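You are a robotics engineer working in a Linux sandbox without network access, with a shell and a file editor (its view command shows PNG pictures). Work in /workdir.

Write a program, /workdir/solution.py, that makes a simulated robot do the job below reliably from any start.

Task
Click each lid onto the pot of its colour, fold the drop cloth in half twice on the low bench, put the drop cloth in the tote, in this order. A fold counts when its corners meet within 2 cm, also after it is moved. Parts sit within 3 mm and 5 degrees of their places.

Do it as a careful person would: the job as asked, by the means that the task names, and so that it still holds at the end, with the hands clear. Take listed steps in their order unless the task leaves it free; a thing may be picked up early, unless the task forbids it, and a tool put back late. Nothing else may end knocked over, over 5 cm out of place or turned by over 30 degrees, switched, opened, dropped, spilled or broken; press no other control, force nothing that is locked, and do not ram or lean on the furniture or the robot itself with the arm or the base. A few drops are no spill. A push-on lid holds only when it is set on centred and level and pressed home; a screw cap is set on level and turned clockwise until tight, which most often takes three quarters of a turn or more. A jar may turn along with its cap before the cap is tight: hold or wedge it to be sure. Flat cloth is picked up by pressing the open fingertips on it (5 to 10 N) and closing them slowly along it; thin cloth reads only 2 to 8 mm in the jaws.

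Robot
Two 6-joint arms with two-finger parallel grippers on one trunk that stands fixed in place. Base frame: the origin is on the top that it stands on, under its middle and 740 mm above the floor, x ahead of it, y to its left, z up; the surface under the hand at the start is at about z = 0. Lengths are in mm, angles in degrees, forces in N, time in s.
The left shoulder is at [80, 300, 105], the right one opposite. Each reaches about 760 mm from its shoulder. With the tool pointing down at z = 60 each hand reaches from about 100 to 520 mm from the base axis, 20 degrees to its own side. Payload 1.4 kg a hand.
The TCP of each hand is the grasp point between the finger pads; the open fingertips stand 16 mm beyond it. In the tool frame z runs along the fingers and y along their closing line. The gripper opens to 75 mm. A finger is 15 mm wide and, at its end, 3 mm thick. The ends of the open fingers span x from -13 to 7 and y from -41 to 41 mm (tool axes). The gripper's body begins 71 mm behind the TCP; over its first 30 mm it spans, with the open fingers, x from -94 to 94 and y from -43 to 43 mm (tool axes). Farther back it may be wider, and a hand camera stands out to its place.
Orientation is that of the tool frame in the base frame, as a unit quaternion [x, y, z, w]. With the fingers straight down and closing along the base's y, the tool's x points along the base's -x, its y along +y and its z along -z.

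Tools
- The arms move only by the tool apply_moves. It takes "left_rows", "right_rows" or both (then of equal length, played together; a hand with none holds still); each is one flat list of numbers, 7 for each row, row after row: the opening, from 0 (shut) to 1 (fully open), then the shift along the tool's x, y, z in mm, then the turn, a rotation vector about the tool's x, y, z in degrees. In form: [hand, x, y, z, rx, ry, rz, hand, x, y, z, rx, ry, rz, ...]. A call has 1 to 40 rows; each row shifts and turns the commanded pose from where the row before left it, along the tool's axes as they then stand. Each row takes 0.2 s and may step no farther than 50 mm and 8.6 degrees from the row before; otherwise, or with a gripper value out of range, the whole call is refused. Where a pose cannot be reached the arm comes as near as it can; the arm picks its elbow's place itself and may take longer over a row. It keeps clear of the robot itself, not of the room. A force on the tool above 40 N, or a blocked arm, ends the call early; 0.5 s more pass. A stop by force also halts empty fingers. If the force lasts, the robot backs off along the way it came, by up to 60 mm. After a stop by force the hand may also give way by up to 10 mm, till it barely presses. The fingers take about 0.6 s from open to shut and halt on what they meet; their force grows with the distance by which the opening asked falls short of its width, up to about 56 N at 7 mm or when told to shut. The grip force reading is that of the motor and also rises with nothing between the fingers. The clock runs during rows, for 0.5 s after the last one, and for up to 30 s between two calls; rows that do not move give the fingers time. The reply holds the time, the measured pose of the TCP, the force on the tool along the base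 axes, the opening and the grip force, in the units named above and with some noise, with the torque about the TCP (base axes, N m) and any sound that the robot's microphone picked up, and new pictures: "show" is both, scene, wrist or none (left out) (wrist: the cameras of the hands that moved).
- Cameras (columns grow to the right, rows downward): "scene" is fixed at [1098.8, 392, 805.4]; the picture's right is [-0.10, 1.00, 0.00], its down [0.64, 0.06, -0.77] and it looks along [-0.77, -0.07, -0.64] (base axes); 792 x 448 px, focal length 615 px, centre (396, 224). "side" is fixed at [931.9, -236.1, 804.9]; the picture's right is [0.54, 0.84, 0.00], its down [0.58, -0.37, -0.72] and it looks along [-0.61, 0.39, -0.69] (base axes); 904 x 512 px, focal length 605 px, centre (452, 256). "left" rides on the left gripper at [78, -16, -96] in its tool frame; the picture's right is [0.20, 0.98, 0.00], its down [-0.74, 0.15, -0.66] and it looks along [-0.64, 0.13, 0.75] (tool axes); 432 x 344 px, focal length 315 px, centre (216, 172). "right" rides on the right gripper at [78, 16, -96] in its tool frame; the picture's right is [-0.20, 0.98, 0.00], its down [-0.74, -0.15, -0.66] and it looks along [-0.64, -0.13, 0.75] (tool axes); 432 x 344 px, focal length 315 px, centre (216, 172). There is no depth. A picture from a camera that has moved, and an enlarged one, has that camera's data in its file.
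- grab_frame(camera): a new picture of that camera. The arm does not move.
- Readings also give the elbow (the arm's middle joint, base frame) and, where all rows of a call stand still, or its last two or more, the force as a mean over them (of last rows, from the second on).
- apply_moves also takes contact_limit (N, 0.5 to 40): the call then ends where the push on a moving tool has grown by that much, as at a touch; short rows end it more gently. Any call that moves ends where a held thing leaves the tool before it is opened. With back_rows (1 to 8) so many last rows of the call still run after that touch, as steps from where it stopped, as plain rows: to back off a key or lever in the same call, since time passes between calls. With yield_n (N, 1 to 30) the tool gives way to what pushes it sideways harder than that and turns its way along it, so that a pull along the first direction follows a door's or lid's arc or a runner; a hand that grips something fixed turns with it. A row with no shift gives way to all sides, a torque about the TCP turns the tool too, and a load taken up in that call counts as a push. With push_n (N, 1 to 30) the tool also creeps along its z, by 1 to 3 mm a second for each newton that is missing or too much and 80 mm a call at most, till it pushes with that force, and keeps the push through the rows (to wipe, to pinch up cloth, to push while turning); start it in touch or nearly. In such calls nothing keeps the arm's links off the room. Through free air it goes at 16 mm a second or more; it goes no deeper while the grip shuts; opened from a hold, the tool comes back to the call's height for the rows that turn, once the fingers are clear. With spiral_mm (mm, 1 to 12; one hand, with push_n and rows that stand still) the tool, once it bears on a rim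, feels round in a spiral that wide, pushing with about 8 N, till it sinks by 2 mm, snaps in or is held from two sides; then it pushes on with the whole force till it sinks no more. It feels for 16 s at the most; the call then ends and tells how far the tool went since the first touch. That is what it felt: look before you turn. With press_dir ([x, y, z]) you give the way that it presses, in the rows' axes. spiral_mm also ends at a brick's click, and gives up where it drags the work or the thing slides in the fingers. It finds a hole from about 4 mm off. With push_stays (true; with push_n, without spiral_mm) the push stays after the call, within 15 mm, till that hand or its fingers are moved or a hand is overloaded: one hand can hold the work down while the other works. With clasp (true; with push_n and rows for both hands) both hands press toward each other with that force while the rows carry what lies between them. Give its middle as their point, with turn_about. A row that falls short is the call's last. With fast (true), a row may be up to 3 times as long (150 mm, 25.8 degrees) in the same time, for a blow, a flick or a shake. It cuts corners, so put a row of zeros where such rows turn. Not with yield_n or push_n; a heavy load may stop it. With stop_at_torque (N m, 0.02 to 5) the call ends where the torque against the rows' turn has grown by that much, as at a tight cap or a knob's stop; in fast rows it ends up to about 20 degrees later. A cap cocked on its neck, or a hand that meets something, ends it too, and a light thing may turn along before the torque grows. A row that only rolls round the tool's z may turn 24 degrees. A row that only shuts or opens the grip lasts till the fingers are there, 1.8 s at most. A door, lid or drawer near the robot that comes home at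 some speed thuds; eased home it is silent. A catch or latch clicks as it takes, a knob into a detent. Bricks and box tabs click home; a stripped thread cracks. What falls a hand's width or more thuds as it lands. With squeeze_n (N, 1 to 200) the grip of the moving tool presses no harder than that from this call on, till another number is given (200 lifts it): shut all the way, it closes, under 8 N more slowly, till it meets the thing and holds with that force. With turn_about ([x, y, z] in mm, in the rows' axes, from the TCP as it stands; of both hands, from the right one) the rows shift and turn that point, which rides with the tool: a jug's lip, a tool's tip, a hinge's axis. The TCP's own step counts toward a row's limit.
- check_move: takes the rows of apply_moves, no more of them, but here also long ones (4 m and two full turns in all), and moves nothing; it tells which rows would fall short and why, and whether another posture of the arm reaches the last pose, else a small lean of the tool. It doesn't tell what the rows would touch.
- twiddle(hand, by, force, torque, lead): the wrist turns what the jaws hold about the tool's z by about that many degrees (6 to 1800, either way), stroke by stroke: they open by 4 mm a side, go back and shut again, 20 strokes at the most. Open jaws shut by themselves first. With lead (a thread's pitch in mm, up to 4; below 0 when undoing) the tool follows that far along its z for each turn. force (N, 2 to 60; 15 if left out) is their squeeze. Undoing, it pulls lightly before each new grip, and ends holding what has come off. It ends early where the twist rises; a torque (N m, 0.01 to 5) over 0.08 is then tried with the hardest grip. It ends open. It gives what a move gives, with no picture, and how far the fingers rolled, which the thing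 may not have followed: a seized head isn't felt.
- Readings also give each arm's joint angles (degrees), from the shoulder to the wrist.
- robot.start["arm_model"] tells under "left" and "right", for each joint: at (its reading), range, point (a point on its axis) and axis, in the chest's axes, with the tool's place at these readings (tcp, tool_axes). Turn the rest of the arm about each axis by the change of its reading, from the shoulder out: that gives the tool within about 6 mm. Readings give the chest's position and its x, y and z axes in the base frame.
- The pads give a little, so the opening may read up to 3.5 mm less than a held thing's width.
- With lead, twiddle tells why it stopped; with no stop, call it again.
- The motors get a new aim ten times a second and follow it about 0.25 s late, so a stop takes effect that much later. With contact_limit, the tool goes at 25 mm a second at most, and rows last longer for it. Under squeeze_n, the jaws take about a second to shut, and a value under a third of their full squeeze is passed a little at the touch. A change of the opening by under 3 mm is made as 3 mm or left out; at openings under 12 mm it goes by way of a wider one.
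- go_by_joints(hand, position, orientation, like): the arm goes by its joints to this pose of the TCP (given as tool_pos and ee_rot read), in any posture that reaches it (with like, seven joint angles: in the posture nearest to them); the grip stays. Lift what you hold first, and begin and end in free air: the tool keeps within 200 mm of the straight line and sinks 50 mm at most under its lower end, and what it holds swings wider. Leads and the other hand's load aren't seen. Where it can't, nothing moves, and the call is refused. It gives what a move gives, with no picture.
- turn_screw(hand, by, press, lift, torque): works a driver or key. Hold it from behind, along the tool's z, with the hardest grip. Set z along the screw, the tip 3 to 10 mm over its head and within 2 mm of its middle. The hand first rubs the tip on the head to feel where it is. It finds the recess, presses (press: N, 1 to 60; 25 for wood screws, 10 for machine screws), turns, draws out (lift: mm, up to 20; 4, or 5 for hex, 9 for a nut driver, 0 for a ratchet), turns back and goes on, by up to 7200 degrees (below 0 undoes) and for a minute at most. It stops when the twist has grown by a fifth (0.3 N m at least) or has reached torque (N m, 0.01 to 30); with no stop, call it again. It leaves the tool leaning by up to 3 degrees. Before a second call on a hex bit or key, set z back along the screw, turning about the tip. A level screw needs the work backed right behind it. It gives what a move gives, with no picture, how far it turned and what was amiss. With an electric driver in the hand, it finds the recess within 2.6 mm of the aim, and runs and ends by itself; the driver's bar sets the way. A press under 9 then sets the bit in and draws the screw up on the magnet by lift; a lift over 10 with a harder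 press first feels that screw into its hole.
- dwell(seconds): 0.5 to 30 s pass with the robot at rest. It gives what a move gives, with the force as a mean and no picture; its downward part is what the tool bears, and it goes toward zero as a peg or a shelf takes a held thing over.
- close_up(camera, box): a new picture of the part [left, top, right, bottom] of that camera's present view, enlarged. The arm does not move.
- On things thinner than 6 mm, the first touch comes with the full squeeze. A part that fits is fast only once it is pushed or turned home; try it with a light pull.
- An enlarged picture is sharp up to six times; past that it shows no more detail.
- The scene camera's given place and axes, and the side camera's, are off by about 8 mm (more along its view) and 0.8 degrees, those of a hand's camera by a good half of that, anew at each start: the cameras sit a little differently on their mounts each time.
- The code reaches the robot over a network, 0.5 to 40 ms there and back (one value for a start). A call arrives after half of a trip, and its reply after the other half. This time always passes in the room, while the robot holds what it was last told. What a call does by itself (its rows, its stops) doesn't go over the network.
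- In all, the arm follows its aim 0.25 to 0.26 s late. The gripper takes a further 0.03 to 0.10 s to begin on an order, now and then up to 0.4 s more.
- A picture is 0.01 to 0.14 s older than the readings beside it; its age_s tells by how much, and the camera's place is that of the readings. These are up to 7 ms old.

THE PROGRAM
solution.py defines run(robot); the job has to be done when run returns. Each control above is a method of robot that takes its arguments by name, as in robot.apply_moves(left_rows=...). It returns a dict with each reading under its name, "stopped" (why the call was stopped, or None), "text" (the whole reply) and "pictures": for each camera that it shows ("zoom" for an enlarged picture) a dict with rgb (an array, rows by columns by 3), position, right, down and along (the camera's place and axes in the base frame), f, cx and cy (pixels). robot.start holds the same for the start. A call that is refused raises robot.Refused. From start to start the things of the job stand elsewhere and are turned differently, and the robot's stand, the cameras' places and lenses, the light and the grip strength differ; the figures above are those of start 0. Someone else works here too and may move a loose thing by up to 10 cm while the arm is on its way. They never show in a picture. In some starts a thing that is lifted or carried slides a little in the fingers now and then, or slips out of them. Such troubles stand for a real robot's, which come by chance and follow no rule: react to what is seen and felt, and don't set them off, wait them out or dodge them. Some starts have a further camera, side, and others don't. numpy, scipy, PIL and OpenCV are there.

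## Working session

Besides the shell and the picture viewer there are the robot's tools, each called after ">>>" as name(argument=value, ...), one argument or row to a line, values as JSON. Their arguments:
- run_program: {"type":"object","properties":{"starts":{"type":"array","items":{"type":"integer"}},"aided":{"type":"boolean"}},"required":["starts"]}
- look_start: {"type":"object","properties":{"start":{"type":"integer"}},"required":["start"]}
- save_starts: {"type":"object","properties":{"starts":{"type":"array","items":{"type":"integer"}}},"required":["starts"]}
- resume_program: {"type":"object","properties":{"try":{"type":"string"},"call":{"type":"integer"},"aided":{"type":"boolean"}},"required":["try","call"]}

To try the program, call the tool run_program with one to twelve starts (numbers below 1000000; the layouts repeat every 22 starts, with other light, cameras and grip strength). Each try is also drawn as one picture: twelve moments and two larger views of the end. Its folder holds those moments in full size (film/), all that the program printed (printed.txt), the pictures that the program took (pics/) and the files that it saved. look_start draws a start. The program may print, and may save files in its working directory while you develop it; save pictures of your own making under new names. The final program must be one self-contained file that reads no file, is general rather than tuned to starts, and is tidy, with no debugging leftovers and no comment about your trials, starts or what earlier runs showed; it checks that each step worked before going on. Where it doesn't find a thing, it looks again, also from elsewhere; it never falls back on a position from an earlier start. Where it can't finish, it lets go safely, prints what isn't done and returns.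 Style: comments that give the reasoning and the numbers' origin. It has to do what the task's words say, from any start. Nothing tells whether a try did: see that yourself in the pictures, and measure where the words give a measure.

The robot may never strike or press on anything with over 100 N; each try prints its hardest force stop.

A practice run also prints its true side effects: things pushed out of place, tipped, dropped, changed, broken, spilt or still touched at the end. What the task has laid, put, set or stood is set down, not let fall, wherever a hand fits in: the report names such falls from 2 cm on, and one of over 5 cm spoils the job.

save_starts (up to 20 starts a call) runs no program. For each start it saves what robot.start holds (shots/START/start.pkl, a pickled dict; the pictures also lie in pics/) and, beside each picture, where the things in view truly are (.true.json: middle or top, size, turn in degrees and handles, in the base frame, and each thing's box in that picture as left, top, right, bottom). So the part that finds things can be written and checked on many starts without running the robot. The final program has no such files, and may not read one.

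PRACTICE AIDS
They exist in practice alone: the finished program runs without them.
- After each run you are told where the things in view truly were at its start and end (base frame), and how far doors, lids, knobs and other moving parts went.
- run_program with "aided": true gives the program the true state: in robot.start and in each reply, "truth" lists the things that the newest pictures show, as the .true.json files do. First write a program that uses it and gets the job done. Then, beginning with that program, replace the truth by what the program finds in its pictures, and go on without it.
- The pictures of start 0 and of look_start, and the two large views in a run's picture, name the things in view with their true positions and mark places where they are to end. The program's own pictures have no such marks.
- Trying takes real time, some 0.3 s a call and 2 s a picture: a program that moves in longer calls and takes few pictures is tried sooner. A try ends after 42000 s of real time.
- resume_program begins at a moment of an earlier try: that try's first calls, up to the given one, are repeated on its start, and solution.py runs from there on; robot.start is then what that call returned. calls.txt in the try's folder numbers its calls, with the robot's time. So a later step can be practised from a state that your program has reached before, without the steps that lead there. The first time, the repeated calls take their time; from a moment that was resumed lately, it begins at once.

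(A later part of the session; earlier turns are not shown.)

```bash
cd /workdir && cat src/f_hands.py src/g_chart.py
```

```text
# ----------------------------------------------------------------------------
# Handling cloth: where the fingertips go matters, the hand's attitude less
# ----------------------------------------------------------------------------

def posture(arm, tip, wish, seed, rounds=4):
    """Joint angles near the seed that bring the fingertips there, with the tool's axes as
    near to the wish as the joints' ranges let them be."""
    q = seed.copy()
    low, high = arm.ends(9 * DEG)
    high[2] = 45 * DEG  # bent further, the elbow brings the hand too near the arm's foot
    for _ in range(rounds):
        points, axes, tool = arm.chain(q)
        at = points[6] + tool @ TIP
        excess = np.clip(q, low, high) - q
        # Weights in mm per radian: attitude, joint ends, size of the step.
        slopes = np.vstack([np.cross(axes, at - points[:6]).T, 8 * axes.T,
                            np.diag(40.0 * (excess != 0)), 6 * np.eye(6)])
        misfit = np.r_[tip - at, 8 * to_rotvec(wish @ tool.T), 40 * excess, np.zeros(6)]
        step = np.linalg.lstsq(slopes, misfit, rcond=None)[0]
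        q += step / max(1, np.abs(step).max() / (4 * DEG))
    return q


def through(stops, count):
    """So many points on each leg of the way through these stops."""
    return np.vstack([np.linspace(a, b, count + 1)[1:] for a, b in zip(stops, stops[1:])])


def blend(start, end, shares):
    """Tool axes so far on the way from start to end."""
    return start @ from_rotvec(to_rotvec(start.swapaxes(-1, -2) @ end) * np.clip(shares, 0, 1)[:, None])


def yaw_of(tool):
    """The yaw of tool_axes."""
    return heading(tool[..., 1]) - np.pi / 2


def shortfall(value, wanted, least):
    """A cost that grows as a value falls below what is wanted; endless below the least."""
    return np.where(value < least, np.inf, np.maximum(wanted - value, 0))


class Layer:
    """Cloth that lies anywhere on the bench up to this height."""

    def __init__(self, height):
        self.height = height

    def distance(self, points):
        return points[..., 2] - self.height


class Drape:
    """Cloth that hangs from a hand."""

    def __init__(self, tip):
        self.tip = tip

    def distance(self, points):
        return post_distance(points, self.tip, 45, self.tip[2] - 20)


class Hands(LidFitter):
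    # -- planning -------------------------------------------------------------

    def from_front(self, points):
        """How far these places lie from the bench's front edge, 230 mm beyond the board's middle."""
        return self.board_pose[0][0] + 230 - points[..., 0]

    def room(self, points):
        """How far these places lie from all that stands on the bench, and from its front edge."""
        # The board is 310 by 170 mm. What stands on it keeps 15 mm from its edge.
        middle, yaw = self.board_pose
        above, points = points[..., 2] > 25, at_height(points, 0)
        gaps = [box_distance(points, middle, yaw, [155, 85, 999]) + 15 * above,
                self.from_front(points), points[..., 0] + 60, norm(points) - 60]
        gaps += [box_distance(points, at_height(arm.base, 0), 0, [45, 105, 999])
                 for arm in self.arms]
        gaps += [norm(points - at_height(lid.place, 0)) - Lid.RADIUS for lid in self.lids.values()]
        if self.tote:
            gaps.append(box_distance(points, self.tote.place, heading(self.tote.axes[:, 0]),
                                     np.r_[Tote.HALF, 999]))
        return np.min(gaps, 0)

    def room_for_fingers(self, places, tools, opening):
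        return np.minimum(*(self.room(places + side * (opening / 2 + 4) * tools[..., 1])
                            for side in (-1, 1)))

    @staticmethod
    def bulge(arm, tools, way, opening):
        """How far the hand stands out beyond its fingertips in this direction."""
        spheres = arm.hand_bulk(opening)
        return ((unit(way)[..., None, :] @ tools)[..., 0, :] @ (spheres[:, :3] - TIP).T
                + spheres[:, 3]).max(-1)

    def strain_aloft(self, arm, tips):
        """The cost of holding the fingertips at these places (N, 3) in the air."""
        leans = np.arange(0, 121, 12)
        tools = tool_axes(heading(tips - arm.base)[:, None] + 0 * leans, leans * DEG)
        q = arm.for_tip(tips[:, None], tools)
        cost = shortfall(arm.room_in_joints(q) / DEG, 20, 8) / 2 + leans / 60
        q = q[np.arange(len(q)), cost.argmin(1)]
        return (cost.min(1) + shortfall(self.clearance(arm, q, 0), 45, 15) / 10
                + shortfall(norm((tips - arm.base)[:, :2]), 270, 205) / 20)

    def strain_at_bench(self, arm, places, yaws, spread=30, both_ways=False, opening=50,
                        fence=None, alone=False):
        """For each place the cost and the tool axes of the easiest way to touch it, facing
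        within so many degrees of its yaw (or, both ways, of the opposite one). A fence is the
        way from there to where the other hand will be."""
        places, yaws = np.atleast_2d(places), np.atleast_1d(yaws)
        single = len(places) == 1
        off, back, lean = grid(np.arange(-spread, spread + 1, 5 if single else 15),
                               np.arange(1 + both_ways), np.arange(-20, 41, 5 if single else 10))
        tools = tool_axes(yaws[:, None] + (off + 180 * back) * DEG, lean * DEG + 0 * yaws[:, None])
        q = np.array([arm.for_tip(places[:, None] + up * UP, tools) for up in (0, 45)])
        cost = shortfall(arm.room_in_joints(q).min(0) / DEG, 14, 4)
        cost += np.abs(lean - 8) / 8 + np.abs(off) / 5 + 4 * back
        cost += shortfall(self.room_for_fingers(places[:, None], tools, opening), 25, 10) / 3
        if fence is not None:
            fence = np.atleast_2d(fence)[:, None]
            cost += shortfall(norm(fence) / 2 - self.bulge(arm, tools, fence, opening), 32, 20) / 2
        rows, best = np.arange(len(places))[:, None], np.argsort(cost)[:, :150 if single else 5]
        q, cost = q[:, rows, best], cost[rows, best]
        cost += shortfall(self.clearance(arm, q[0], opening, touch=30), 25, 4) / 3
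        if single and not alone:
            cost += shortfall(self.gap_between(arm, q).min(0), 35, 8) / 3
        return cost.min(1), tools[rows[:, 0], best[rows[:, 0], cost.argmin(1)]]

    def plan_touch(self, arm, place, yaw, **options):
        cost, tools = self.strain_at_bench(arm, place, yaw, **options)
        if np.isinf(cost[0]):
            raise Trouble(f"the cloth lies out of the {arm.name} hand's reach")
        return tools[0]

    # -- moving ---------------------------------------------------------------

    def tip_path(self, arm, tips, wish=None):
        """A joint path along these fingertip places. The attitude goes over to a new wish,
        and as the hand rises to fingers that point outward, which reach highest."""
        # The wrist cannot hold the hand up right in front of its own foot.
        out = (tips - arm.base) * [1, 1, 0]
        tips = tips + unit(out) * np.maximum(np.minimum(215, 120 + tips[:, 2] / 2) - norm(out), 0)[:, None]
        old, arm.wish = arm.wish, arm.wish if wish is None else wish
        lows = pose_line((UP, old), (UP, arm.wish), len(tips) + 1)[1][1:]
        # Rolled so, the jaws lie flat in the plane of the hanging cloth.
        roll = -70 * DEG * np.sin(arm.hold.yaw) if arm.hold else 0.0
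        highs = tool_axes(heading(tips - arm.base), 70 * DEG + 0 * tips[:, 2]) @ turn(2, roll)
        axes = blend(lows, highs, (tips[:, 2] - 130) / 380)
        path = [arm.q]
        for tip, wanted in zip(tips, blend(arm.pose[1], axes, np.arange(1, len(tips) + 1) / 20)):
            path.append(posture(arm, tip, wanted, path[-1]))
        place, tool = arm.forward(np.array(path[1:]))
        if norm(place + tool @ TIP - tips).max() > 40:
            raise Trouble(f"the {arm.name} arm cannot reach")

    def carry(self, ways, wishes=None, speed=150.0, rest=0, ease=(2, 3)):
        """Moves these arms' fingertips together through their stops."""
        paths = {arm: self.tip_path(arm, through([arm.tip, *stops], max(4, 48 // len(stops))),
                                    (wishes or {}).get(arm)) for arm, stops in ways.items()}
        arm = next(iter(paths))
        note('carry', {a.name: ways[a][-1] for a in ways}, 'gap', self.gap_between(arm, paths[arm], paths.get(self.other(arm))).min(), 'clear', [int(self.clearance(a, paths[a], touch=60).min()) for a in paths])
        if not self.follow(paths, speed, rest, ease):
            raise Trouble(f"the cloth was not carried through: {self.stop}")

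    def among(self, cloth, move):
        """Makes a free move that also keeps off the cloth."""
        things, self.things = self.things, self.things + cloth
        try:
            return move()
        finally:
            self.things = things

    def look_at(self, arm, target, yaw, cloth, distance=270):
        """A picture of a place from about that far, as steep as can be, facing about this way;
        None if the camera cannot get there."""
        off, lean, far = grid(np.arange(-90, 91, 15), np.arange(-25, 46, 10),
                              np.arange(220, 461, 40))
        tools, mount = tool_axes(yaw + off * DEG, lean * DEG), self.mounts[arm]
        sight = tools @ (mount.ray(mount.size * [0.5, 0.28]) @ mount.tool)
        q = arm.inverse(target - far[:, None] * sight - tools @ mount.mount[0], tools)
        cost = np.abs(off) / 12 + np.abs(far - distance) / 30 + 12 * (1 + sight[:, 2])
        cost += shortfall(arm.room_in_joints(q) / DEG, 12, 4)

        def go():
            free = np.flatnonzero(self.is_free(arm, q, 20))
            for k in free[np.argsort(cost[free])][:8]:
                path = self.route(arm, q[k])
                if path is not None and self.follow({arm: path}, 260):
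                    return self.hand_shot(arm)
            return None

        return self.among(cloth, go)

    def squeeze_on(self, arm, place, tool, force=7.0):
        """From just above: presses the open fingertips on the cloth and shuts them slowly."""
        self.straight(arm, place + 7 * UP - tool @ TIP, tool, speed=50, rest=1)
        self.settle(arm, place + 6 * UP, 3, 3)
        self.dip(arm, arm.tip[2] - place[2])
        rest = arm.aim
        self.bear(arm, -force * UP, rest)
        note('pressed', arm.tip - place, self.reply[arm.name + '_force'], 'level', np.arcsin(arm.pose[1][2, 1]) / DEG)
        # The press reads 14 N at most. More means that a finger stands on something.
        if self.reply[arm.name + "_force"][2] > 18:
            self.bear(arm, 0 * UP, rest, 2)
            return False
        # Under squeeze_n the jaws shut slowly, and then keep squeezing as the cloth gives.
        # Rows that stand quite still would each wait for the fingers.
        stir = np.outer(np.arange(8) % 2, np.eye(6)[5]) * 0.3 * DEG
        if not self.send({arm: arm.aim + stir}, {arm: np.zeros(8)}, squeeze_n=50):
            self.bear(arm, -force * UP, rest)
            self.send({arm: [arm.aim] * 2}, squeeze_n=50)
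        self.bear(arm, 0 * UP, rest, 2)
        arm.wish = tool
        note('shut', arm.tip - place, arm.opening, arm.squeeze)
        return arm.opening >= 0.6  # empty jaws read 0, a single layer about 1.5 mm


# ----------------------------------------------------------------------------
# Seeing the cloth on the bench
# ----------------------------------------------------------------------------

HEM = 9.0  # a dark stitch line runs this far inside each edge


class Corner:
    """A corner of the cloth's outline; inward is the heading of its bisector."""

    def __init__(self, place, inward):
        self.place, self.inward = at_height(place, 1.0), inward
        self.angle = 90 * DEG
        self.straight = 0.0  # the share of the worse edge that lies on a line
        self.hems = np.zeros(2)  # how dark the stitch lines are, right and left

    def edge(self, side):
        """The way along the right (-1) or left (1) edge, and the way out over it."""
        way = self.inward + side * self.angle / 2
        return along(way), along(way + side * np.pi / 2)

    @property
    def square(self):
        return abs(self.angle - 90 * DEG) < 14 * DEG and self.straight > 0.6

    @property
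    def flat(self):
        """Only a true corner that lies about flat shows the stitch line along both edges."""
        return self.hems.min() > 0.013 and 55 < self.angle / DEG < 117 and self.straight > 0.25

    @property
    def likely(self):
        """Worth a closer look; from afar the stitches are faint."""
        return self.flat or self.square and (self.hems.min() > 0.005 or self.hems.max() > 0.02)

    def __repr__(self):
        return 'Corner(%s in %.0f angle %.0f straight %.2f hems %s)' % (self.place[:2], self.inward / DEG, self.angle / DEG, self.straight, self.hems * 100)


class Chart:
    """A square of the bench as seen from above, drawn from one picture."""

    def __init__(self, shot, centre, half, room, step=1.0, z=1.0):
        self.shot, self.step = shot, step
        count = len(np.arange(-half, half + 1, step))
        self.places = square_round(centre, half, step, z).reshape(count, count, 3)
        # Things up to the pots' and the tote's height may stand in the line of sight.
        way = shot.place - self.places
        self.seen = shot.sees(self.places)
        for up in (0, 30, 62):
            self.seen &= room(self.places + way * up / way[..., 2:]) > 4
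        blur = max(0.6, 0.5 * step / shot.mm_per_pixel(centre))
        rgb = cv2.GaussianBlur(shot.rgb.astype(np.float32), (0, 0), blur)
        red, self.light, blue = (np.log(shot.sample(rgb[..., c], self.places) + 6) for c in range(3))
        # Cloth that faces up is about 0.25 paler than the wood. The weight of red is the one
        # at which the warm sun and its shadows cancel.
        self.pale = blue - 0.75 * red
        self.pale -= self.level_of_wood()
        self.cloth = np.clip((self.pale - 0.05) / 0.12, 0, 1) * self.seen

    def level_of_wood(self):
        """A plane through the commonest low values; sheen and lens shade tilt it."""
        if self.seen.sum() < 200:
            return 0.0
        offsets = (self.places - self.places.mean((0, 1)))[..., :2] / 100
        terms = np.dstack([offsets, np.ones(self.seen.shape)])
        level = np.percentile(self.pale[self.seen], 30)
        for _ in range(5):
            wood = self.seen & (np.abs(self.pale - level) < 0.08)
            a = terms[wood]
            level = terms @ np.linalg.solve(a.T @ a + np.diag([0.03, 0.03, 1e-6]) * (len(a) + 1),
                                            a.T @ self.pale[wood])
        return level

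    def at(self, image, points):
        index = (np.asarray(points) - self.places[0, 0]) / self.step
        return map_coordinates(image, [index[..., 0], index[..., 1]], float, order=1)

    def corner_fits(self, places, headings, length=40):
        """How well right angles at these places, facing these ways, part cloth from wood."""
        fits = []
        for way in headings:
            sides = []
            for side in (-1, 1):
                ahead, out = Corner(UP, way).edge(side)
                inner = np.arange(7, length, 4)[:, None] * ahead - 3.5 * out
                outer = np.arange(-9, length, 4)[:, None] * ahead + 4 * out
                inside, outside = (self.at(self.cloth, places[:, None] + strip).mean(1)
                                   for strip in (inner, outer))
                unseen = 1 - self.at(self.seen, places[:, None] + outer).mean(1)
                sides.append(inside - outside - 0.6 * unseen)
            fits.append(np.minimum(*sides))
        return np.array(fits)

    def stack(self, expected, reach):
        """The outline's corner where several layers lie on each other, or None."""
        places = square_round(expected.place, reach, 1.5, 1.0)
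        headings = expected.inward + np.arange(-21, 22, 3) * DEG
        fits = self.corner_fits(places, headings, 56)
        way, k = np.nonzero(fits > fits.max() - 0.06)
        corner = Corner(places[k].mean(0), headings[way].mean())
        note('stack', fits.max(), corner, 'expected', expected.place)
        return corner if fits.max() > 0.45 else None

    def corners(self, near, reach, inward, spread):
        """The corners within reach of a place that face about this way, the best first."""
        rim = cv2.morphologyEx((self.cloth > 0.5).astype(np.uint8), cv2.MORPH_GRADIENT,
                               np.ones((5, 5), np.uint8)) > 0
        rim &= self.seen & (norm((self.places - near)[..., :2]) < reach)
        every = max(1, round(2 / self.step))
        places = self.places[::every, ::every][rim[::every, ::every]]
        headings = inward + np.arange(-spread, spread + DEG, 8 * DEG)
        fits = self.corner_fits(places, headings)
        found = []
        while fits.size and fits.max() > 0.45 and len(found) < 4:
            way, k = np.unravel_index(fits.argmax(), fits.shape)
            found.append(self.refine(Corner(places[k], headings[way])))
            fits[:, norm(places - places[k]) < 22] = 0
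        return sorted(found, key=lambda c: (c.flat, c.square), reverse=True)

    def refine(self, corner):
        """Lays the corner's two edges on the steepest steps from cloth to wood."""
        lengths = np.arange(5, 46, 1.5)
        for reach in (6, 3):
            steps = np.arange(-reach - 2, reach + 2.1, 0.5)
            lines, shares = [], []
            for side in (-1, 1):
                ahead, out = corner.edge(side)
                points = corner.place + lengths[:, None, None] * ahead + steps[:, None] * out
                pale = self.at(self.pale, points)
                drop = pale[:, :-6] - pale[:, 6:]
                found = steps[3:-3][drop.argmax(1)]
                seen = self.at(self.seen, points).min(1) > 0.9
                sharp = seen & (drop.max(1) > 0.06)
                weights, line = sharp.astype(float), np.zeros(2)
                terms = np.c_[np.ones(len(lengths)), lengths / 25]
                for _ in range(4):
                    weighted = terms.T * weights
                    line = np.linalg.solve(weighted @ terms + 0.02 * np.eye(2), weighted @ found)
                    weights = sharp / (1 + (found - terms @ line) ** 2)
                shares.append((weights > 0.35).sum() / max(seen.sum(), 14))
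                lines.append((corner.place + line[0] * out, unit(ahead + line[1] / 25 * out)))
            (a, right), (b, left) = lines
            shift = np.linalg.solve(np.c_[right[:2], -left[:2]], (b - a)[:2])[0]
            corner.place, corner.inward = a + shift * right, heading(right + left)
            corner.angle, corner.straight = np.arccos(right @ left), min(shares)
        corner.hems = np.array([self.stitches(corner, side) for side in (-1, 1)])
        return corner

    def stitches(self, corner, side):
        """How much darker than its two sides the best wavy line just inside an edge is."""
        ahead, out = corner.edge(side)
        points = (corner.place + np.arange(13, 47, 1.5)[:, None, None] * ahead
                  - (HEM + np.arange(-5, 6.1, 0.5))[:, None] * out)
        apart = max(2.0, 2.2 * self.shot.mm_per_pixel(corner.place)) * out
        middle, *sides = (self.at(self.light, points + k * apart) for k in (0, -1, 1))
        seen = self.at(self.seen, points).min(1) > 0.9
        # Clipped, so that a short, dark crease does not pass for a line.
        sums = np.zeros(points.shape[1])
        for darkness in np.clip(np.minimum(*sides) - middle, -0.02, 0.03)[seen]:
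            sums = darkness + maximum_filter1d(sums, 3)
        return sums.max() / max(seen.sum(), 12)

    def top_corner(self, corner, reach=45):
        """Where layers lie on each other at this corner: the place of the top one's corner, or
        None. Its stitch lines make the innermost dark angle."""
        apart = max(2.0, 2.2 * self.shot.mm_per_pixel(corner.place))
        apexes = square_round(corner.place + HEM * np.sqrt(2) * along(corner.inward), reach, 1.0, 1.0)
        headings = corner.inward + np.arange(-18, 19, 3) * DEG
        fits = []
        for way in headings:
            sides = []
            for side in (-1, 1):
                ahead, out = Corner(corner.place, way).edge(side)
                middle, *flanks = (self.at(self.light, self.places + k * apart * out) for k in (0, -1, 1))
                darkness = (np.minimum(*flanks) - middle) * self.seen
                line = apexes[:, None] + np.arange(2, 34, 2.0)[:, None] * ahead
                sides.append(np.percentile(self.at(darkness, line), 30, axis=1))
            fits.append(np.minimum(*sides))
        fits = np.array(fits)
        way, k = np.nonzero(fits > max(0.012, 0.4 * fits.max()))
        if not len(k):
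            return None
        inner = apexes[k] @ along(corner.inward)
        best = np.where(inner > inner.max() - 4, fits[way, k], 0).argmax()
        note('top', fits.max() * 100, fits[way[best], k[best]] * 100, (headings[way[best]] - corner.inward) / DEG)
        return apexes[k[best]] - HEM * np.sqrt(2) * along(headings[way[best]])

    def disc(self, radius):
        return cv2.getStructuringElement(cv2.MORPH_ELLIPSE, (2 * round(radius / self.step) + 1,) * 2)

    def silhouette(self):
        """Where crumpled cloth hides the wood, and where that can be told. Its shaded sides
        are not pale, but sharp edges enclose them. The wood's grain runs along y."""
        smooth = cv2.GaussianBlur(self.pale, (0, 0), 1.5 / self.step)
        slope_x, slope_y = np.gradient(smooth, self.step)
        slope = np.hypot(0.5 * slope_x, slope_y)
        sure = cv2.erode(self.seen.astype(np.uint8), self.disc(5)) > 0
        grain = np.median(slope[sure]) if sure.any() else 0
        mask = sure & ((slope > max(0.012, 5 * grain)) | (smooth > 0.13))
        mask = cv2.morphologyEx(mask.astype(np.uint8), cv2.MORPH_CLOSE, self.disc(6))
        mask = cv2.erode(binary_fill_holes(mask).astype(np.uint8), self.disc(2))
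        return cv2.morphologyEx(mask, cv2.MORPH_OPEN, self.disc(4)), sure


def cloth_places(charts):
    """The largest patch that most of these charts show as cloth. What stands high above the
    bench falls on other places in each view, and is voted out."""
    masks, sure = np.array([chart.silhouette() for chart in charts]).swapaxes(0, 1)
    cloth = (masks & sure).sum(0) > 0.6 * sure.sum(0)
    labels = cv2.connectedComponents(cv2.dilate(cloth.astype(np.uint8), charts[0].disc(8)))[1]
    largest = np.bincount(labels[cloth], minlength=1).argmax()
    return charts[0].places[cloth & (labels == largest)]
```

```bash
cd /workdir && cat src/h_spread.py
```

```text
# ----------------------------------------------------------------------------
# Spreading the crumpled cloth: getting the two corners of a short edge in hand
# ----------------------------------------------------------------------------

LONG, SHORT = 480.0, 330.0  # the cloth's sides
DIAGONAL = np.hypot(LONG, SHORT)
# A hanging corner tucks itself under unless it is dragged from its first touch: the hands go
# 1.6 times as far ahead as they sink. These are the ends of their way: ahead of where the corner
# comes to lie, and up from where it just touches the bench.
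FLAP_WAY = ((-100, 32), (125, -108))
GENTLY = (3, 6)  # easing out over a whole swing of the cloth leaves it hanging still
ALOFT = 540.0  # held this high, a long edge hangs clear of the pots
# How a hand may face where only the hold matters.
ANY_SCOOP, ANY_NIP = {"spread": 45, "both_ways": True}, {"spread": 25, "both_ways": True}


class Pinch:
    """A way to pinch a corner. The middle of the open fingertips comes down at inset along its
    bisector; let go, the corner comes to lie at held from them."""

    def __init__(self, inset, opening, held, yaw=0.0, tilt=0.0):
        self.inset, self.opening, self.held, self.yaw, self.tilt = inset, opening, held, yaw, tilt

    def place(self, corner):
        return corner.place + self.inset * along(corner.inward)


def scoop(inset, yaw=0.0):
    """The fingertips stand on the bench to both sides of the corner. That gets all that lies
    there, but can crush a single corner for good."""
    return Pinch(inset, 2 * inset + 17, inset, yaw)


def nip(layers, side):
    """One fingertip stands on the cloth, 32 mm in and higher by its thickness; the other pushes
    the corner up to it. That brings the layers' corners together, and they drop flat again."""
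    return Pinch(11.5, 41, 24, side * 90 * DEG, layers * 2 * DEG)


class Hold:
    """How a hand has pinched a corner, relative to the corner's bisector. A pinch cannot turn
    over, so only one of the corner's edges can run to the other hand without a twist. The hold
    is fit if that one is known to be the short edge."""

    def __init__(self, arm, corner, pinch):
        self.neat, self.fit = corner.flat, False
        self.inset = np.array([pinch.held, (arm.tip - corner.place) @ along(corner.inward + np.pi / 2), 0])
        self.yaw = wrap(yaw_of(arm.pose[1]) - corner.inward)
        self.setbacks = 0


class Frames:
    """Places on the bench with a way ahead; across runs from the far arm's side to the near
    arm's. Indexing picks some of them."""

    def __init__(self, origin, yaw, side):
        self.origin, self.yaw, self.side = origin, yaw, side

    def __getitem__(self, index):
        return Frames(self.origin[index], self.yaw[index], self.side)

    def __call__(self, ahead, across=0.0, up=0.0):
        ahead, across, up = (np.asarray(length)[..., None] for length in (ahead, across, up))
        return (self.origin + ahead * along(self.yaw)
                + across * self.side * along(self.yaw + np.pi / 2) + up * UP)

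    def measure(self, place):
        """How far ahead and across a place lies."""
        return ((place - self.origin) @ turn(2, self.yaw))[:2] * [1, self.side]


def cheapest(frames, *stages):
    """The frame with the least sum of three costs. Each stage thins out the field for the
    next, dearer one."""
    total = np.zeros(len(frames.yaw))
    for stage, most in zip(stages, (None, 1000, 1)):
        total = total + stage(frames)
        best = np.argsort(total)[:np.isfinite(total).sum()][:most]
        if not len(best):
            raise Trouble("the arms find no room for the cloth")
        frames, total = frames[best], total[best]
    note('frame', frames.origin[0], frames.yaw[0] / DEG, 'cost', total[0])
    return frames[0]


def outermost(places, way):
    """The tip of a patch of cloth in this direction, taken as a corner."""
    tip = places[(places @ way).argmax()]
    near = places[norm(places - tip) < 35]
    return Corner(tip, heading(unit(near.mean(0) - tip) - 0.4 * way))


class Spreader(Hands):
    # The cloth is worked on between board and tote. The arm next to that place is called the
    # near one; the far one only just gets there.
    @cached_property
    def middle(self):
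        return at_height((self.board + self.tote.place) / 2, 0)

    @cached_property
    def near(self):
        return min(self.arms, key=lambda arm: norm(arm.base - self.middle))

    @property
    def far(self):
        return self.other(self.near)

    def look_for_tote(self):
        """Looks where the tote was seen, or else over the whole bench."""
        for anew in (not self.tote, True):
            around = densest(self.fixed_shots(), ("blue",), 90) if anew else self.tote.place
            self.among([Layer(100)], lambda: self.park(square_round(around, 150, 100, 30)))
            if self.find_tote(around):
                return
        raise Trouble("the tote is not in sight")

    def frames(self, yaws, step=20.0):
        x, y, yaw = grid(np.arange(130, 620, step), self.middle[1] + np.arange(-400, 401, step),
                         yaws * DEG)
        return Frames(np.c_[x, y, 0 * x], yaw, self.near.side)

    def chart(self, shot, centre, half=150, step=1.25):
        keep(self, shot)
        return Chart(shot, at_height(centre, 0), half, self.room, step)

    def drapes(self, height):
        return [Layer(height)] + [Drape(arm.tip) for arm in self.arms if arm.hold]

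    # -- taking hold and letting go -------------------------------------------

    def approach(self, arm, corner, pinch, **options):
        """Brings the open fingers over a corner. Gives their attitude and the close view."""
        place = pinch.place(corner)
        tool = self.plan_touch(arm, place, corner.inward + pinch.yaw, opening=pinch.opening, **options)
        self.set_jaws({arm: pinch.opening}, 2)
        hover = place + 42 * tool[:, 2] / tool[2, 2]  # back along the fingers, the corner stays in view
        self.among(self.drapes(35), lambda: self.travel(arm, arm.for_tip(hover, tool)))
        return tool, self.chart(self.hand_shot(arm), corner.place, 80, 0.75)

    def close_on(self, arm, corner, pinch, tool):
        note('pinch', arm.name, corner, 'yaw', yaw_of(tool) / DEG, 'lean', np.arccos(-tool[2, 2]) / DEG)
        place = pinch.place(corner)
        tool = from_rotvec(np.cross(along(corner.inward), UP) * pinch.tilt) @ tool
        if self.room_for_fingers(place, tool, arm.opening) > 8 and self.squeeze_on(arm, place, tool):
            arm.hold = Hold(arm, corner, pinch)
        else:
            self.let_go([arm])
        return arm.hold is not None

    def take_end(self, arm, end):
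        """Pinches an end of the cloth, whatever its shape; after a miss, farther in."""
        if end.flat and self.try_corner(arm, end):
            return
        for deeper in (0, 25):
            tool, chart = self.approach(arm, end, scoop(20), **ANY_SCOOP)
            seen = self.find_end(chart, end.place, end.inward, 30)
            if seen and (seen.flat or not end.flat):
                end = seen
            if deeper:
                end = Corner(end.place + deeper * along(end.inward), end.inward)
            if self.close_on(arm, end, scoop(20), tool):
                return
        raise Trouble("the fingers missed the cloth")

    def try_corner(self, arm, corner):
        """Nips a corner if it looks right from close by too. Gives it, or None."""
        pinch = nip(1, self.near.side * (1 if arm is self.near else -1))
        for _ in range(2):
            try:
                tool, chart = self.approach(arm, corner, pinch, **ANY_NIP)
            except Trouble as trouble:
                note('no approach', corner, trouble)
                return None
            corners = chart.corners(corner.place, 30, corner.inward, 32 * DEG)
            note('close', corners)
            close = next((c for c in corners if c.flat or c.square and corner.flat), None)
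            close = close or corner.flat and chart.stack(corner, 25)
            if not close:
                return None
            corner = close
            if self.close_on(arm, corner, pinch, tool):
                arm.hold.neat = True
                return corner
        return None

    def take_corner(self, arm, places, wanted=None):
        """Looks at these places in turn, and pinches the first flat corner that is wanted, or
        else another."""
        def candidates():
            others = []
            for place in places:
                self.set_jaws({arm: JAW})
                shot = self.look_at(arm, place, heading(place - arm.base), self.drapes(70), 300)
                corners = self.chart(shot, place, 180).corners(place, 160, 0, np.pi) if shot else []
                note('corners', arm.name, place, corners)
                for corner in corners:
                    if corner.likely and (not wanted or wanted(corner)):
                        yield corner
                    elif corner.likely:
                        others.append(corner)
            yield from sorted(others, key=lambda corner: not corner.flat)

        tried = []
        for corner in candidates():
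            if all(norm(corner.place - old.place) > 25 or corner.flat > old.flat for old in tried):
                tried.append(corner)
                taken = self.try_corner(arm, corner)
                if taken:
                    return taken
        return None

    def let_go(self, arms, height=110):
        self.set_jaws({arm: 45 for arm in arms})
        for arm in arms:
            arm.hold, arm.dropped = None, arm.tip
        self.carry({arm: [arm.tip + 15 * UP, at_height(arm.tip, max(arm.tip[2] + 20, height))]
                    for arm in arms}, speed=120)

    def put_down(self, arm):
        """Lowers what this hand holds onto free bench, and lets go."""
        other = self.other(arm)
        if not other.hold:
            self.among(self.drapes(100), lambda: self.park(at_height(arm.tip, 0)[None], [other]))
        places = self.frames(np.zeros(1)).origin
        cost = (norm(places - at_height(arm.tip, 0)) / 40
                + shortfall(self.room(places), 60 + arm.tip[2] / 4, 20) / 8)
        for up in (50, min(arm.tip[2], 450)):
            cost += self.strain_aloft(arm, places + up * UP)
        if other.hold:
            cost += shortfall(norm((places - other.tip)[:, :2]), 280, 0) / 10
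        for _ in range(3):
            place = places[cost.argmin()]
            cost += 20 * (norm(places - place) < 80)
            if arm.opening < 0.4 or arm.tip[2] < 70 and self.room(arm.tip) > 0:
                break
            with suppress(Trouble):
                self.carry({arm: [at_height(place, arm.tip[2]), place + 50 * UP]})
        with suppress(Trouble):
            self.let_go([arm])

    def regroup(self):
        """After a setback the better hold, if it is a true corner, gets one more attempt."""
        for arm in self.arms:
            if arm.opening < 0.4:
                arm.hold = None
        holders = [arm for arm in (self.near, self.far) if arm.hold]
        for arm in sorted(holders, key=lambda arm: (arm.hold.fit, arm.hold.neat)):
            arm.hold.setbacks += 1
            if self.other(arm).hold or not arm.hold.neat or arm.hold.setbacks > 2:
                self.put_down(arm)

    # -- the cloth as it lies ---------------------------------------------------

    def find_cloth(self):
        """The places on the bench that the cloth covers."""
        field = square_round(self.middle, 300, 60, 0)
        self.among([Layer(100)], lambda: self.park(field[self.room(field) > 0]))
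        shots = self.fixed_shots(box_corners(self.middle + 30 * UP, [300, 400, 30]))
        places = cloth_places([self.chart(shot, self.middle, 440, 3) for shot in shots])
        centre = places.mean(0) if len(places) > 200 else self.middle
        radial = heading(centre - self.near.base)
        self.set_jaws({self.near: JAW})
        shots += [self.look_at(self.near, centre, radial + off * DEG, [Layer(100)], 460)
                  for off in (-60, 60)]
        return cloth_places([self.chart(shot, centre, 340, 2.5) for shot in shots if shot])

    def ends_for(self, arm, places):
        """The ends of this patch of cloth that the hand can take, the best first, with their
        costs. A thin end that sticks out is likely a single layer close to a corner."""
        centre, options = places.mean(0), []
        for way in RING[::2]:
            end = outermost(places, way)
            place = end.place + 20 * along(end.inward)
            # Behind the heap an end may be only its top; the end last held has led nowhere.
            cost = ((norm(places - end.place) < 70).sum() / 40 - norm(end.place - centre) / 20
                    + 3 * way @ unit(centre - arm.base) + shortfall(self.room(place), 40, 15)
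                    + shortfall(norm(end.place - arm.dropped), 130, 0) / 3
                    + self.strain_at_bench(arm, place, end.inward, opening=60, **ANY_SCOOP)[0][0] / 4)
            options.append((cost, end))
        ends = []
        for cost, end in sorted(options, key=lambda option: option[0]):
            if cost < np.inf and all(norm(end.place - other.place) > 110 for _, other in ends):
                ends.append((cost, end))
        return ends

    def take_any_end(self):
        """A hand takes a flat corner, or else some end; the near hand if it can."""
        places = self.find_cloth()
        if len(places) < 400:
            raise Trouble("the cloth is not in sight")
        for arm in sorted(self.arms, key=lambda arm: norm(arm.base - places.mean(0)) - 60 * (arm is self.near)):
            ends = [end for _, end in self.ends_for(arm, places)]
            if ends:
                self.among([Layer(100)], lambda: self.park(places[::200], [self.other(arm)]))
            if self.take_corner(arm, [end.place for end in ends[:4]]):
                return
            for end in ends[:3]:
                with suppress(Trouble):
                    return self.take_end(arm, self.look_for_end(arm, end, 40) or end)
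        raise Trouble("no end of the cloth is to be had")

    def find_end(self, chart, near, inward, reach):
        """The cloth's end that points against this heading: a flat corner, or just its tip."""
        places = cloth_places([chart])
        places = places[norm(places - near) < reach + 35]
        if len(places) * chart.step ** 2 < 300:
            return None
        tip = outermost(places, -along(inward))
        flat = [c for c in chart.corners(tip.place, 100, inward, 96 * DEG) if c.flat]
        return min(flat, key=lambda corner: norm(corner.place - tip.place), default=tip)

    def look_for_end(self, arm, expected, reach):
        """Follows the cloth's end with the camera, till it is in the middle of the view."""
        self.set_jaws({arm: JAW})
        end, place = None, expected.place
        for _ in range(3):
            shot = self.look_at(arm, place, expected.inward, self.drapes(60), 300)
            end = shot and self.find_end(self.chart(shot, place, 190), place, expected.inward, reach)
            if not end or norm(end.place - place) < 50 or norm(end.place - expected.place) > 150:
                break
            place = end.place
        return end

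    # -- the tail: the lowest point of hanging cloth is at or near a corner -----

    def plan_tail(self, holder, taker, length):
        def lying(f):
            return sum(shortfall(self.room(f(ahead)), 80, least) for ahead, least
                       in ((-60, 10), (0, 45), (150, -20))) / 10

        def holding(f):
            return (self.strain_aloft(holder, f(-70, 0, length + 20))
                    + self.strain_aloft(holder, f(240, 0, length - 190))
                    + np.abs(wrap(f.yaw - heading(f(0) - taker.base))) / (15 * DEG)
                    + shortfall(-norm(f(0) - at_height(taker.base, 0)), -480, -580) / 10)

        def taking(f):
            return sum(self.strain_at_bench(taker, f(ahead), f.yaw)[0] for ahead in (-30, 60)) / 2

        return cheapest(self.frames(np.arange(-90, 91, 15)), lying, holding, taking)

    def take_tail(self, holder):
        """Hangs the cloth from one hand and drags its tail onto the bench for the other. Gives
        about how much cloth is between them."""
        taker = self.other(holder)
        length = DIAGONAL - 40 if holder.hold.neat else 480 if holder.opening < 3.3 else 380
        for _ in range(3):
            frame = self.plan_tail(holder, taker, length)
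            self.among(self.drapes(100), lambda: self.park(frame(0)[None], [taker]))
            self.carry({holder: [holder.tip + 50 * UP, frame(-70, 0, min(length + 100, 570))]}, speed=220)
            self.shake(np.cross(UP, unit(at_height(holder.tip - holder.base, 0))))
            self.carry({holder: [frame(-70, 0, length + 20)]}, rest=8)
            self.carry({holder: [frame(90, 0, length - 75), frame(240, 0, length - 190)]}, speed=130)
            end = self.look_for_end(taker, Corner(frame(0), frame.yaw), 150)
            # A tail that has not touched the bench shows beyond the hand, or not at all.
            ahead = (end.place - frame(0)) @ along(frame.yaw) if end else 170
            length = np.clip(length - min(ahead, 170), 280, DIAGONAL)
            note('tail', frame(0), end, 'ahead', ahead, 'length', length)
            if ahead < 110:
                with suppress(Trouble):
                    self.take_end(taker, end)
                    return length
        raise Trouble("the cloth's tail is not to be had")

    # -- two hands ------------------------------------------------------------

    def stretch(self, least):
        """Takes the hands apart in the air till the cloth holds them back, and shakes it out.
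        Gives their distance."""
        far, near = self.far, self.near
        # Between the arms, and ahead enough for both to be at ease.
        frame = Frames(np.array([380, near.side * (250 - least) / 3, ALOFT]), 0.0, near.side)
        goals = {far: frame(0), near: frame(0, least)}
        self.carry({arm: [arm.tip + 45 * UP * (arm.tip[2] < 400), goal] for arm, goal in goals.items()},
                   {arm: tool_axes(heading(goal - arm.base)) for arm, goal in goals.items()},
                   speed=200, rest=1)
        self.shake(along(0.0))
        span = norm(near.tip - far.tip)
        while span < DIAGONAL:
            self.carry({near: [near.tip + frame(0, 24) - frame(0)]}, speed=90, rest=1)
            gain, span = norm(near.tip - far.tip) - span, norm(near.tip - far.tip)
            if gain < 13:
                break
        self.carry({near: [near.tip + frame(0, -50) - frame(0)]})
        self.shake(along(0.0))
        return span

    def shake(self, way):
        """Swings the cloth to and fro near its own pace of about once a second. That throws
        off a flap that hangs over the held edge."""
        beats, aims = np.array([1, 0, -1, 0] * 3 + [0] * 4), {}
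        for arm in (arm for arm in self.arms if arm.hold):
            strokes = {0: np.zeros(6)}
            for beat in (1, -1):
                q = arm.q
                for reach in np.arange(1, 6) * 22:
                    farther = posture(arm, arm.tip + beat * reach * way, arm.pose[1], q)
                    if np.abs(farther - arm.q).max() > 28 * DEG or not self.is_free(arm, farther)[0]:
                        break
                    q = farther
                strokes[beat] = q - arm.q
            aims[arm] = [arm.aim + strokes[beat] for beat in beats]
            note('shake', arm.name, [int(norm(arm.forward(arm.q + strokes[b])[0] - arm.pose[0])) for b in (1, -1)])
        self.send(aims, fast=True)
        if any(arm.opening < 0.4 for arm in aims):
            raise Trouble("the cloth has slipped out")

    def plan_flap(self, taker, holds, inward):
        """The origin is where the corner comes to lie; inward is its bisector in the frame."""
        def lying(f):
            clear = sum(shortfall(self.room(f(*at)), wanted, least) for at, wanted, least in (
                ((-90, 0), 40, 5), ((0, 0), 90, 45), ((80, -70), 40, -10), ((80, 70), 40, -10)))
            # Where it hangs at first, the cloth has to keep off the trunk and the arms' feet.
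            line = np.linspace(*(across for across, _ in holds.values()), 3)
            return (clear + sum(shortfall(f(FLAP_WAY[0][0], at)[:, 0], 190, 110)
                                + shortfall(self.from_front(f(200, at)), 50, -np.inf) / 4 for at in line)) / 8

        def holding(f):
            return sum(self.strain_aloft(arm, f(ahead, across, max(up + rise, 50)))
                       for arm, (across, up) in holds.items() for ahead, rise in FLAP_WAY
                       ) + shortfall(-norm(f(0) - at_height(taker.base, 0)), -460, -580) / 12

        def taking(f):
            return sum(self.strain_at_bench(taker, f(*at), f.yaw + f.side * inward + np.pi / 2, 15, True, 41)[0]
                       for at in ((-30, 0), (45, 40), (45, -40))) / 3

        return cheapest(self.frames(np.arange(-40, 41, 10)), lying, holding, taking)

    def way_to_rest(self, arm, frame, across):
        """Lays the hand's end of the cloth down beyond the flap, if need be on pots or tote."""
        ahead, share, up = grid(np.arange(120, 301, 20), [1, 0.85, 0.7, 0.55], [50, 105, 140])
        places = frame(ahead, share * across, up)
        cost = (self.strain_aloft(arm, places) + up / 30 + 10 * (1 - share)
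                + np.abs(ahead - 110 - 0.5 * arm.tip[2]) / 25
                + shortfall(self.from_front(places), 60, -np.inf) / 8
                + np.where(up < 100, shortfall(self.room(places), 60, 30) / 8, 0))
        place = places[cost.argmin()]
        return [at_height(place, max(place[2], min(arm.tip[2], 105))), place]

    def regrip(self, taker, holds, inward, wanted):
        """Drags a hanging corner onto the bench, where it lies flat; one hand lets go and takes
        it. holds: how far across and up from that corner each hand is."""
        frame = self.plan_flap(taker, holds, inward)
        (back, high), (ahead, low) = FLAP_WAY
        above = np.clip(ALOFT - max(up for _, up in holds.values()), high, high + 50)
        self.carry({arm: [frame(back, across, up + above)] for arm, (across, up) in holds.items()},
                   speed=200, rest=2, ease=GENTLY)
        see(self, 'hang')
        self.carry({arm: [frame(back + 1, across, up + high), frame(ahead, across, max(up + low, 50))]
                    for arm, (across, up) in holds.items()}, speed=170)
        self.carry({arm: self.way_to_rest(arm, frame, across) for arm, (across, _) in holds.items()
                    if arm is taker or arm.tip[2] > 230})
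        see(self, 'flaps')
        self.let_go([taker])
        toward = np.sign(holds[taker][0] - holds[self.other(taker)][0])
        places = [frame(-25), frame(80, -70 * toward), frame(0, 110 * toward), frame(-90, -50 * toward),
                  frame(60, 210 * toward)]
        corner = self.take_corner(taker, places, lambda corner: wanted(corner, frame))
        if not corner:
            raise Trouble("no corner of the cloth lies flat")
        note('landed', (corner.place - frame(0)) @ turn(2, frame.yaw), wanted(corner, frame))
        return wanted(corner, frame)

    def take_flap(self, taker, span, edge):
        """One hand takes the corner that a short edge joins to the other hand's. That edge hangs
        at right angles to a held long edge, else at the angle that the span leaves it. Raising
        the taker lifts the other corners off the bench, and brings the far hand nearer."""
        keeper, way = self.other(taker), 1 if taker is self.near else -1
        if edge and span < LONG + 10:
            angle, tilt, length = 90 * DEG, 20 * DEG, SHORT - 11
        else:
            angle = np.arccos(np.clip(SHORT / (span + 30), SHORT / DIAGONAL, 0.77))
            tilt, length = (8 if taker is self.near else 20) * DEG, SHORT - 25  # a round ridge
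        holds = {keeper: length * np.array([-way * np.cos(angle - tilt), np.sin(angle - tilt)])}
        holds[taker] = holds[keeper] + max(span - 25, 230) * np.array([way * np.cos(tilt), np.sin(tilt)])
        self.regrip(taker, holds, way * (angle - tilt - 45 * DEG), lambda corner, frame: (
            norm(corner.place - taker.dropped) > 110 and norm(corner.place - keeper.tip) < SHORT + 25))

    def take_lower_corner(self, taker, span):
        """A fit hand changes to the corner at the end of its long edge. Laid down, that one shows
        its other face, so the new hold is fit as well, and diagonal to the other hand's."""
        way, fit = 1 if taker is self.far else -1, taker.hold.fit
        holds = {taker: (0, LONG - 11), self.other(taker): (way * max(span - 15, 230), LONG - 11)}
        meant = self.regrip(taker, holds, way * 45 * DEG,
                            lambda corner, frame: norm(corner.place - frame(20)) < 130)
        taker.hold.fit = fit and meant

    def take_short_edge(self):
        """From the cloth as it lies or is held to its hanging untwisted by a short edge. A hand
        that takes a short edge's other end is fit by that; the hand that waits is not changed."""
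        far, near = self.far, self.near
        if not (far.hold or near.hold):
            self.take_any_end()
            see(self, 'end')
        least, fresh = 250, None
        if not (far.hold and near.hold):
            least = np.clip(self.take_tail(near if near.hold else far) - 130, 230, 450)
            see(self, 'tail %d' % least)
        for _ in range(7):
            span = self.stretch(least)
            short = span < SHORT + 50
            if short and fresh:
                fresh.hold.fit = True
            see(self, 'span %d' % span)
            fit = [arm for arm in (near, far) if arm.hold.fit]
            if short and len(fit) == 2:
                return
            if short:
                self.take_lower_corner(fit[0] if fit else near, span)
                fresh = None
            else:
                edge, fresh = fresh is not None, far if near.hold.fit else near
                self.take_flap(fresh, span, edge)
            least = np.clip(norm(near.tip - far.tip) - 50, 250, 420)
        raise Trouble("the cloth does not open out")
```

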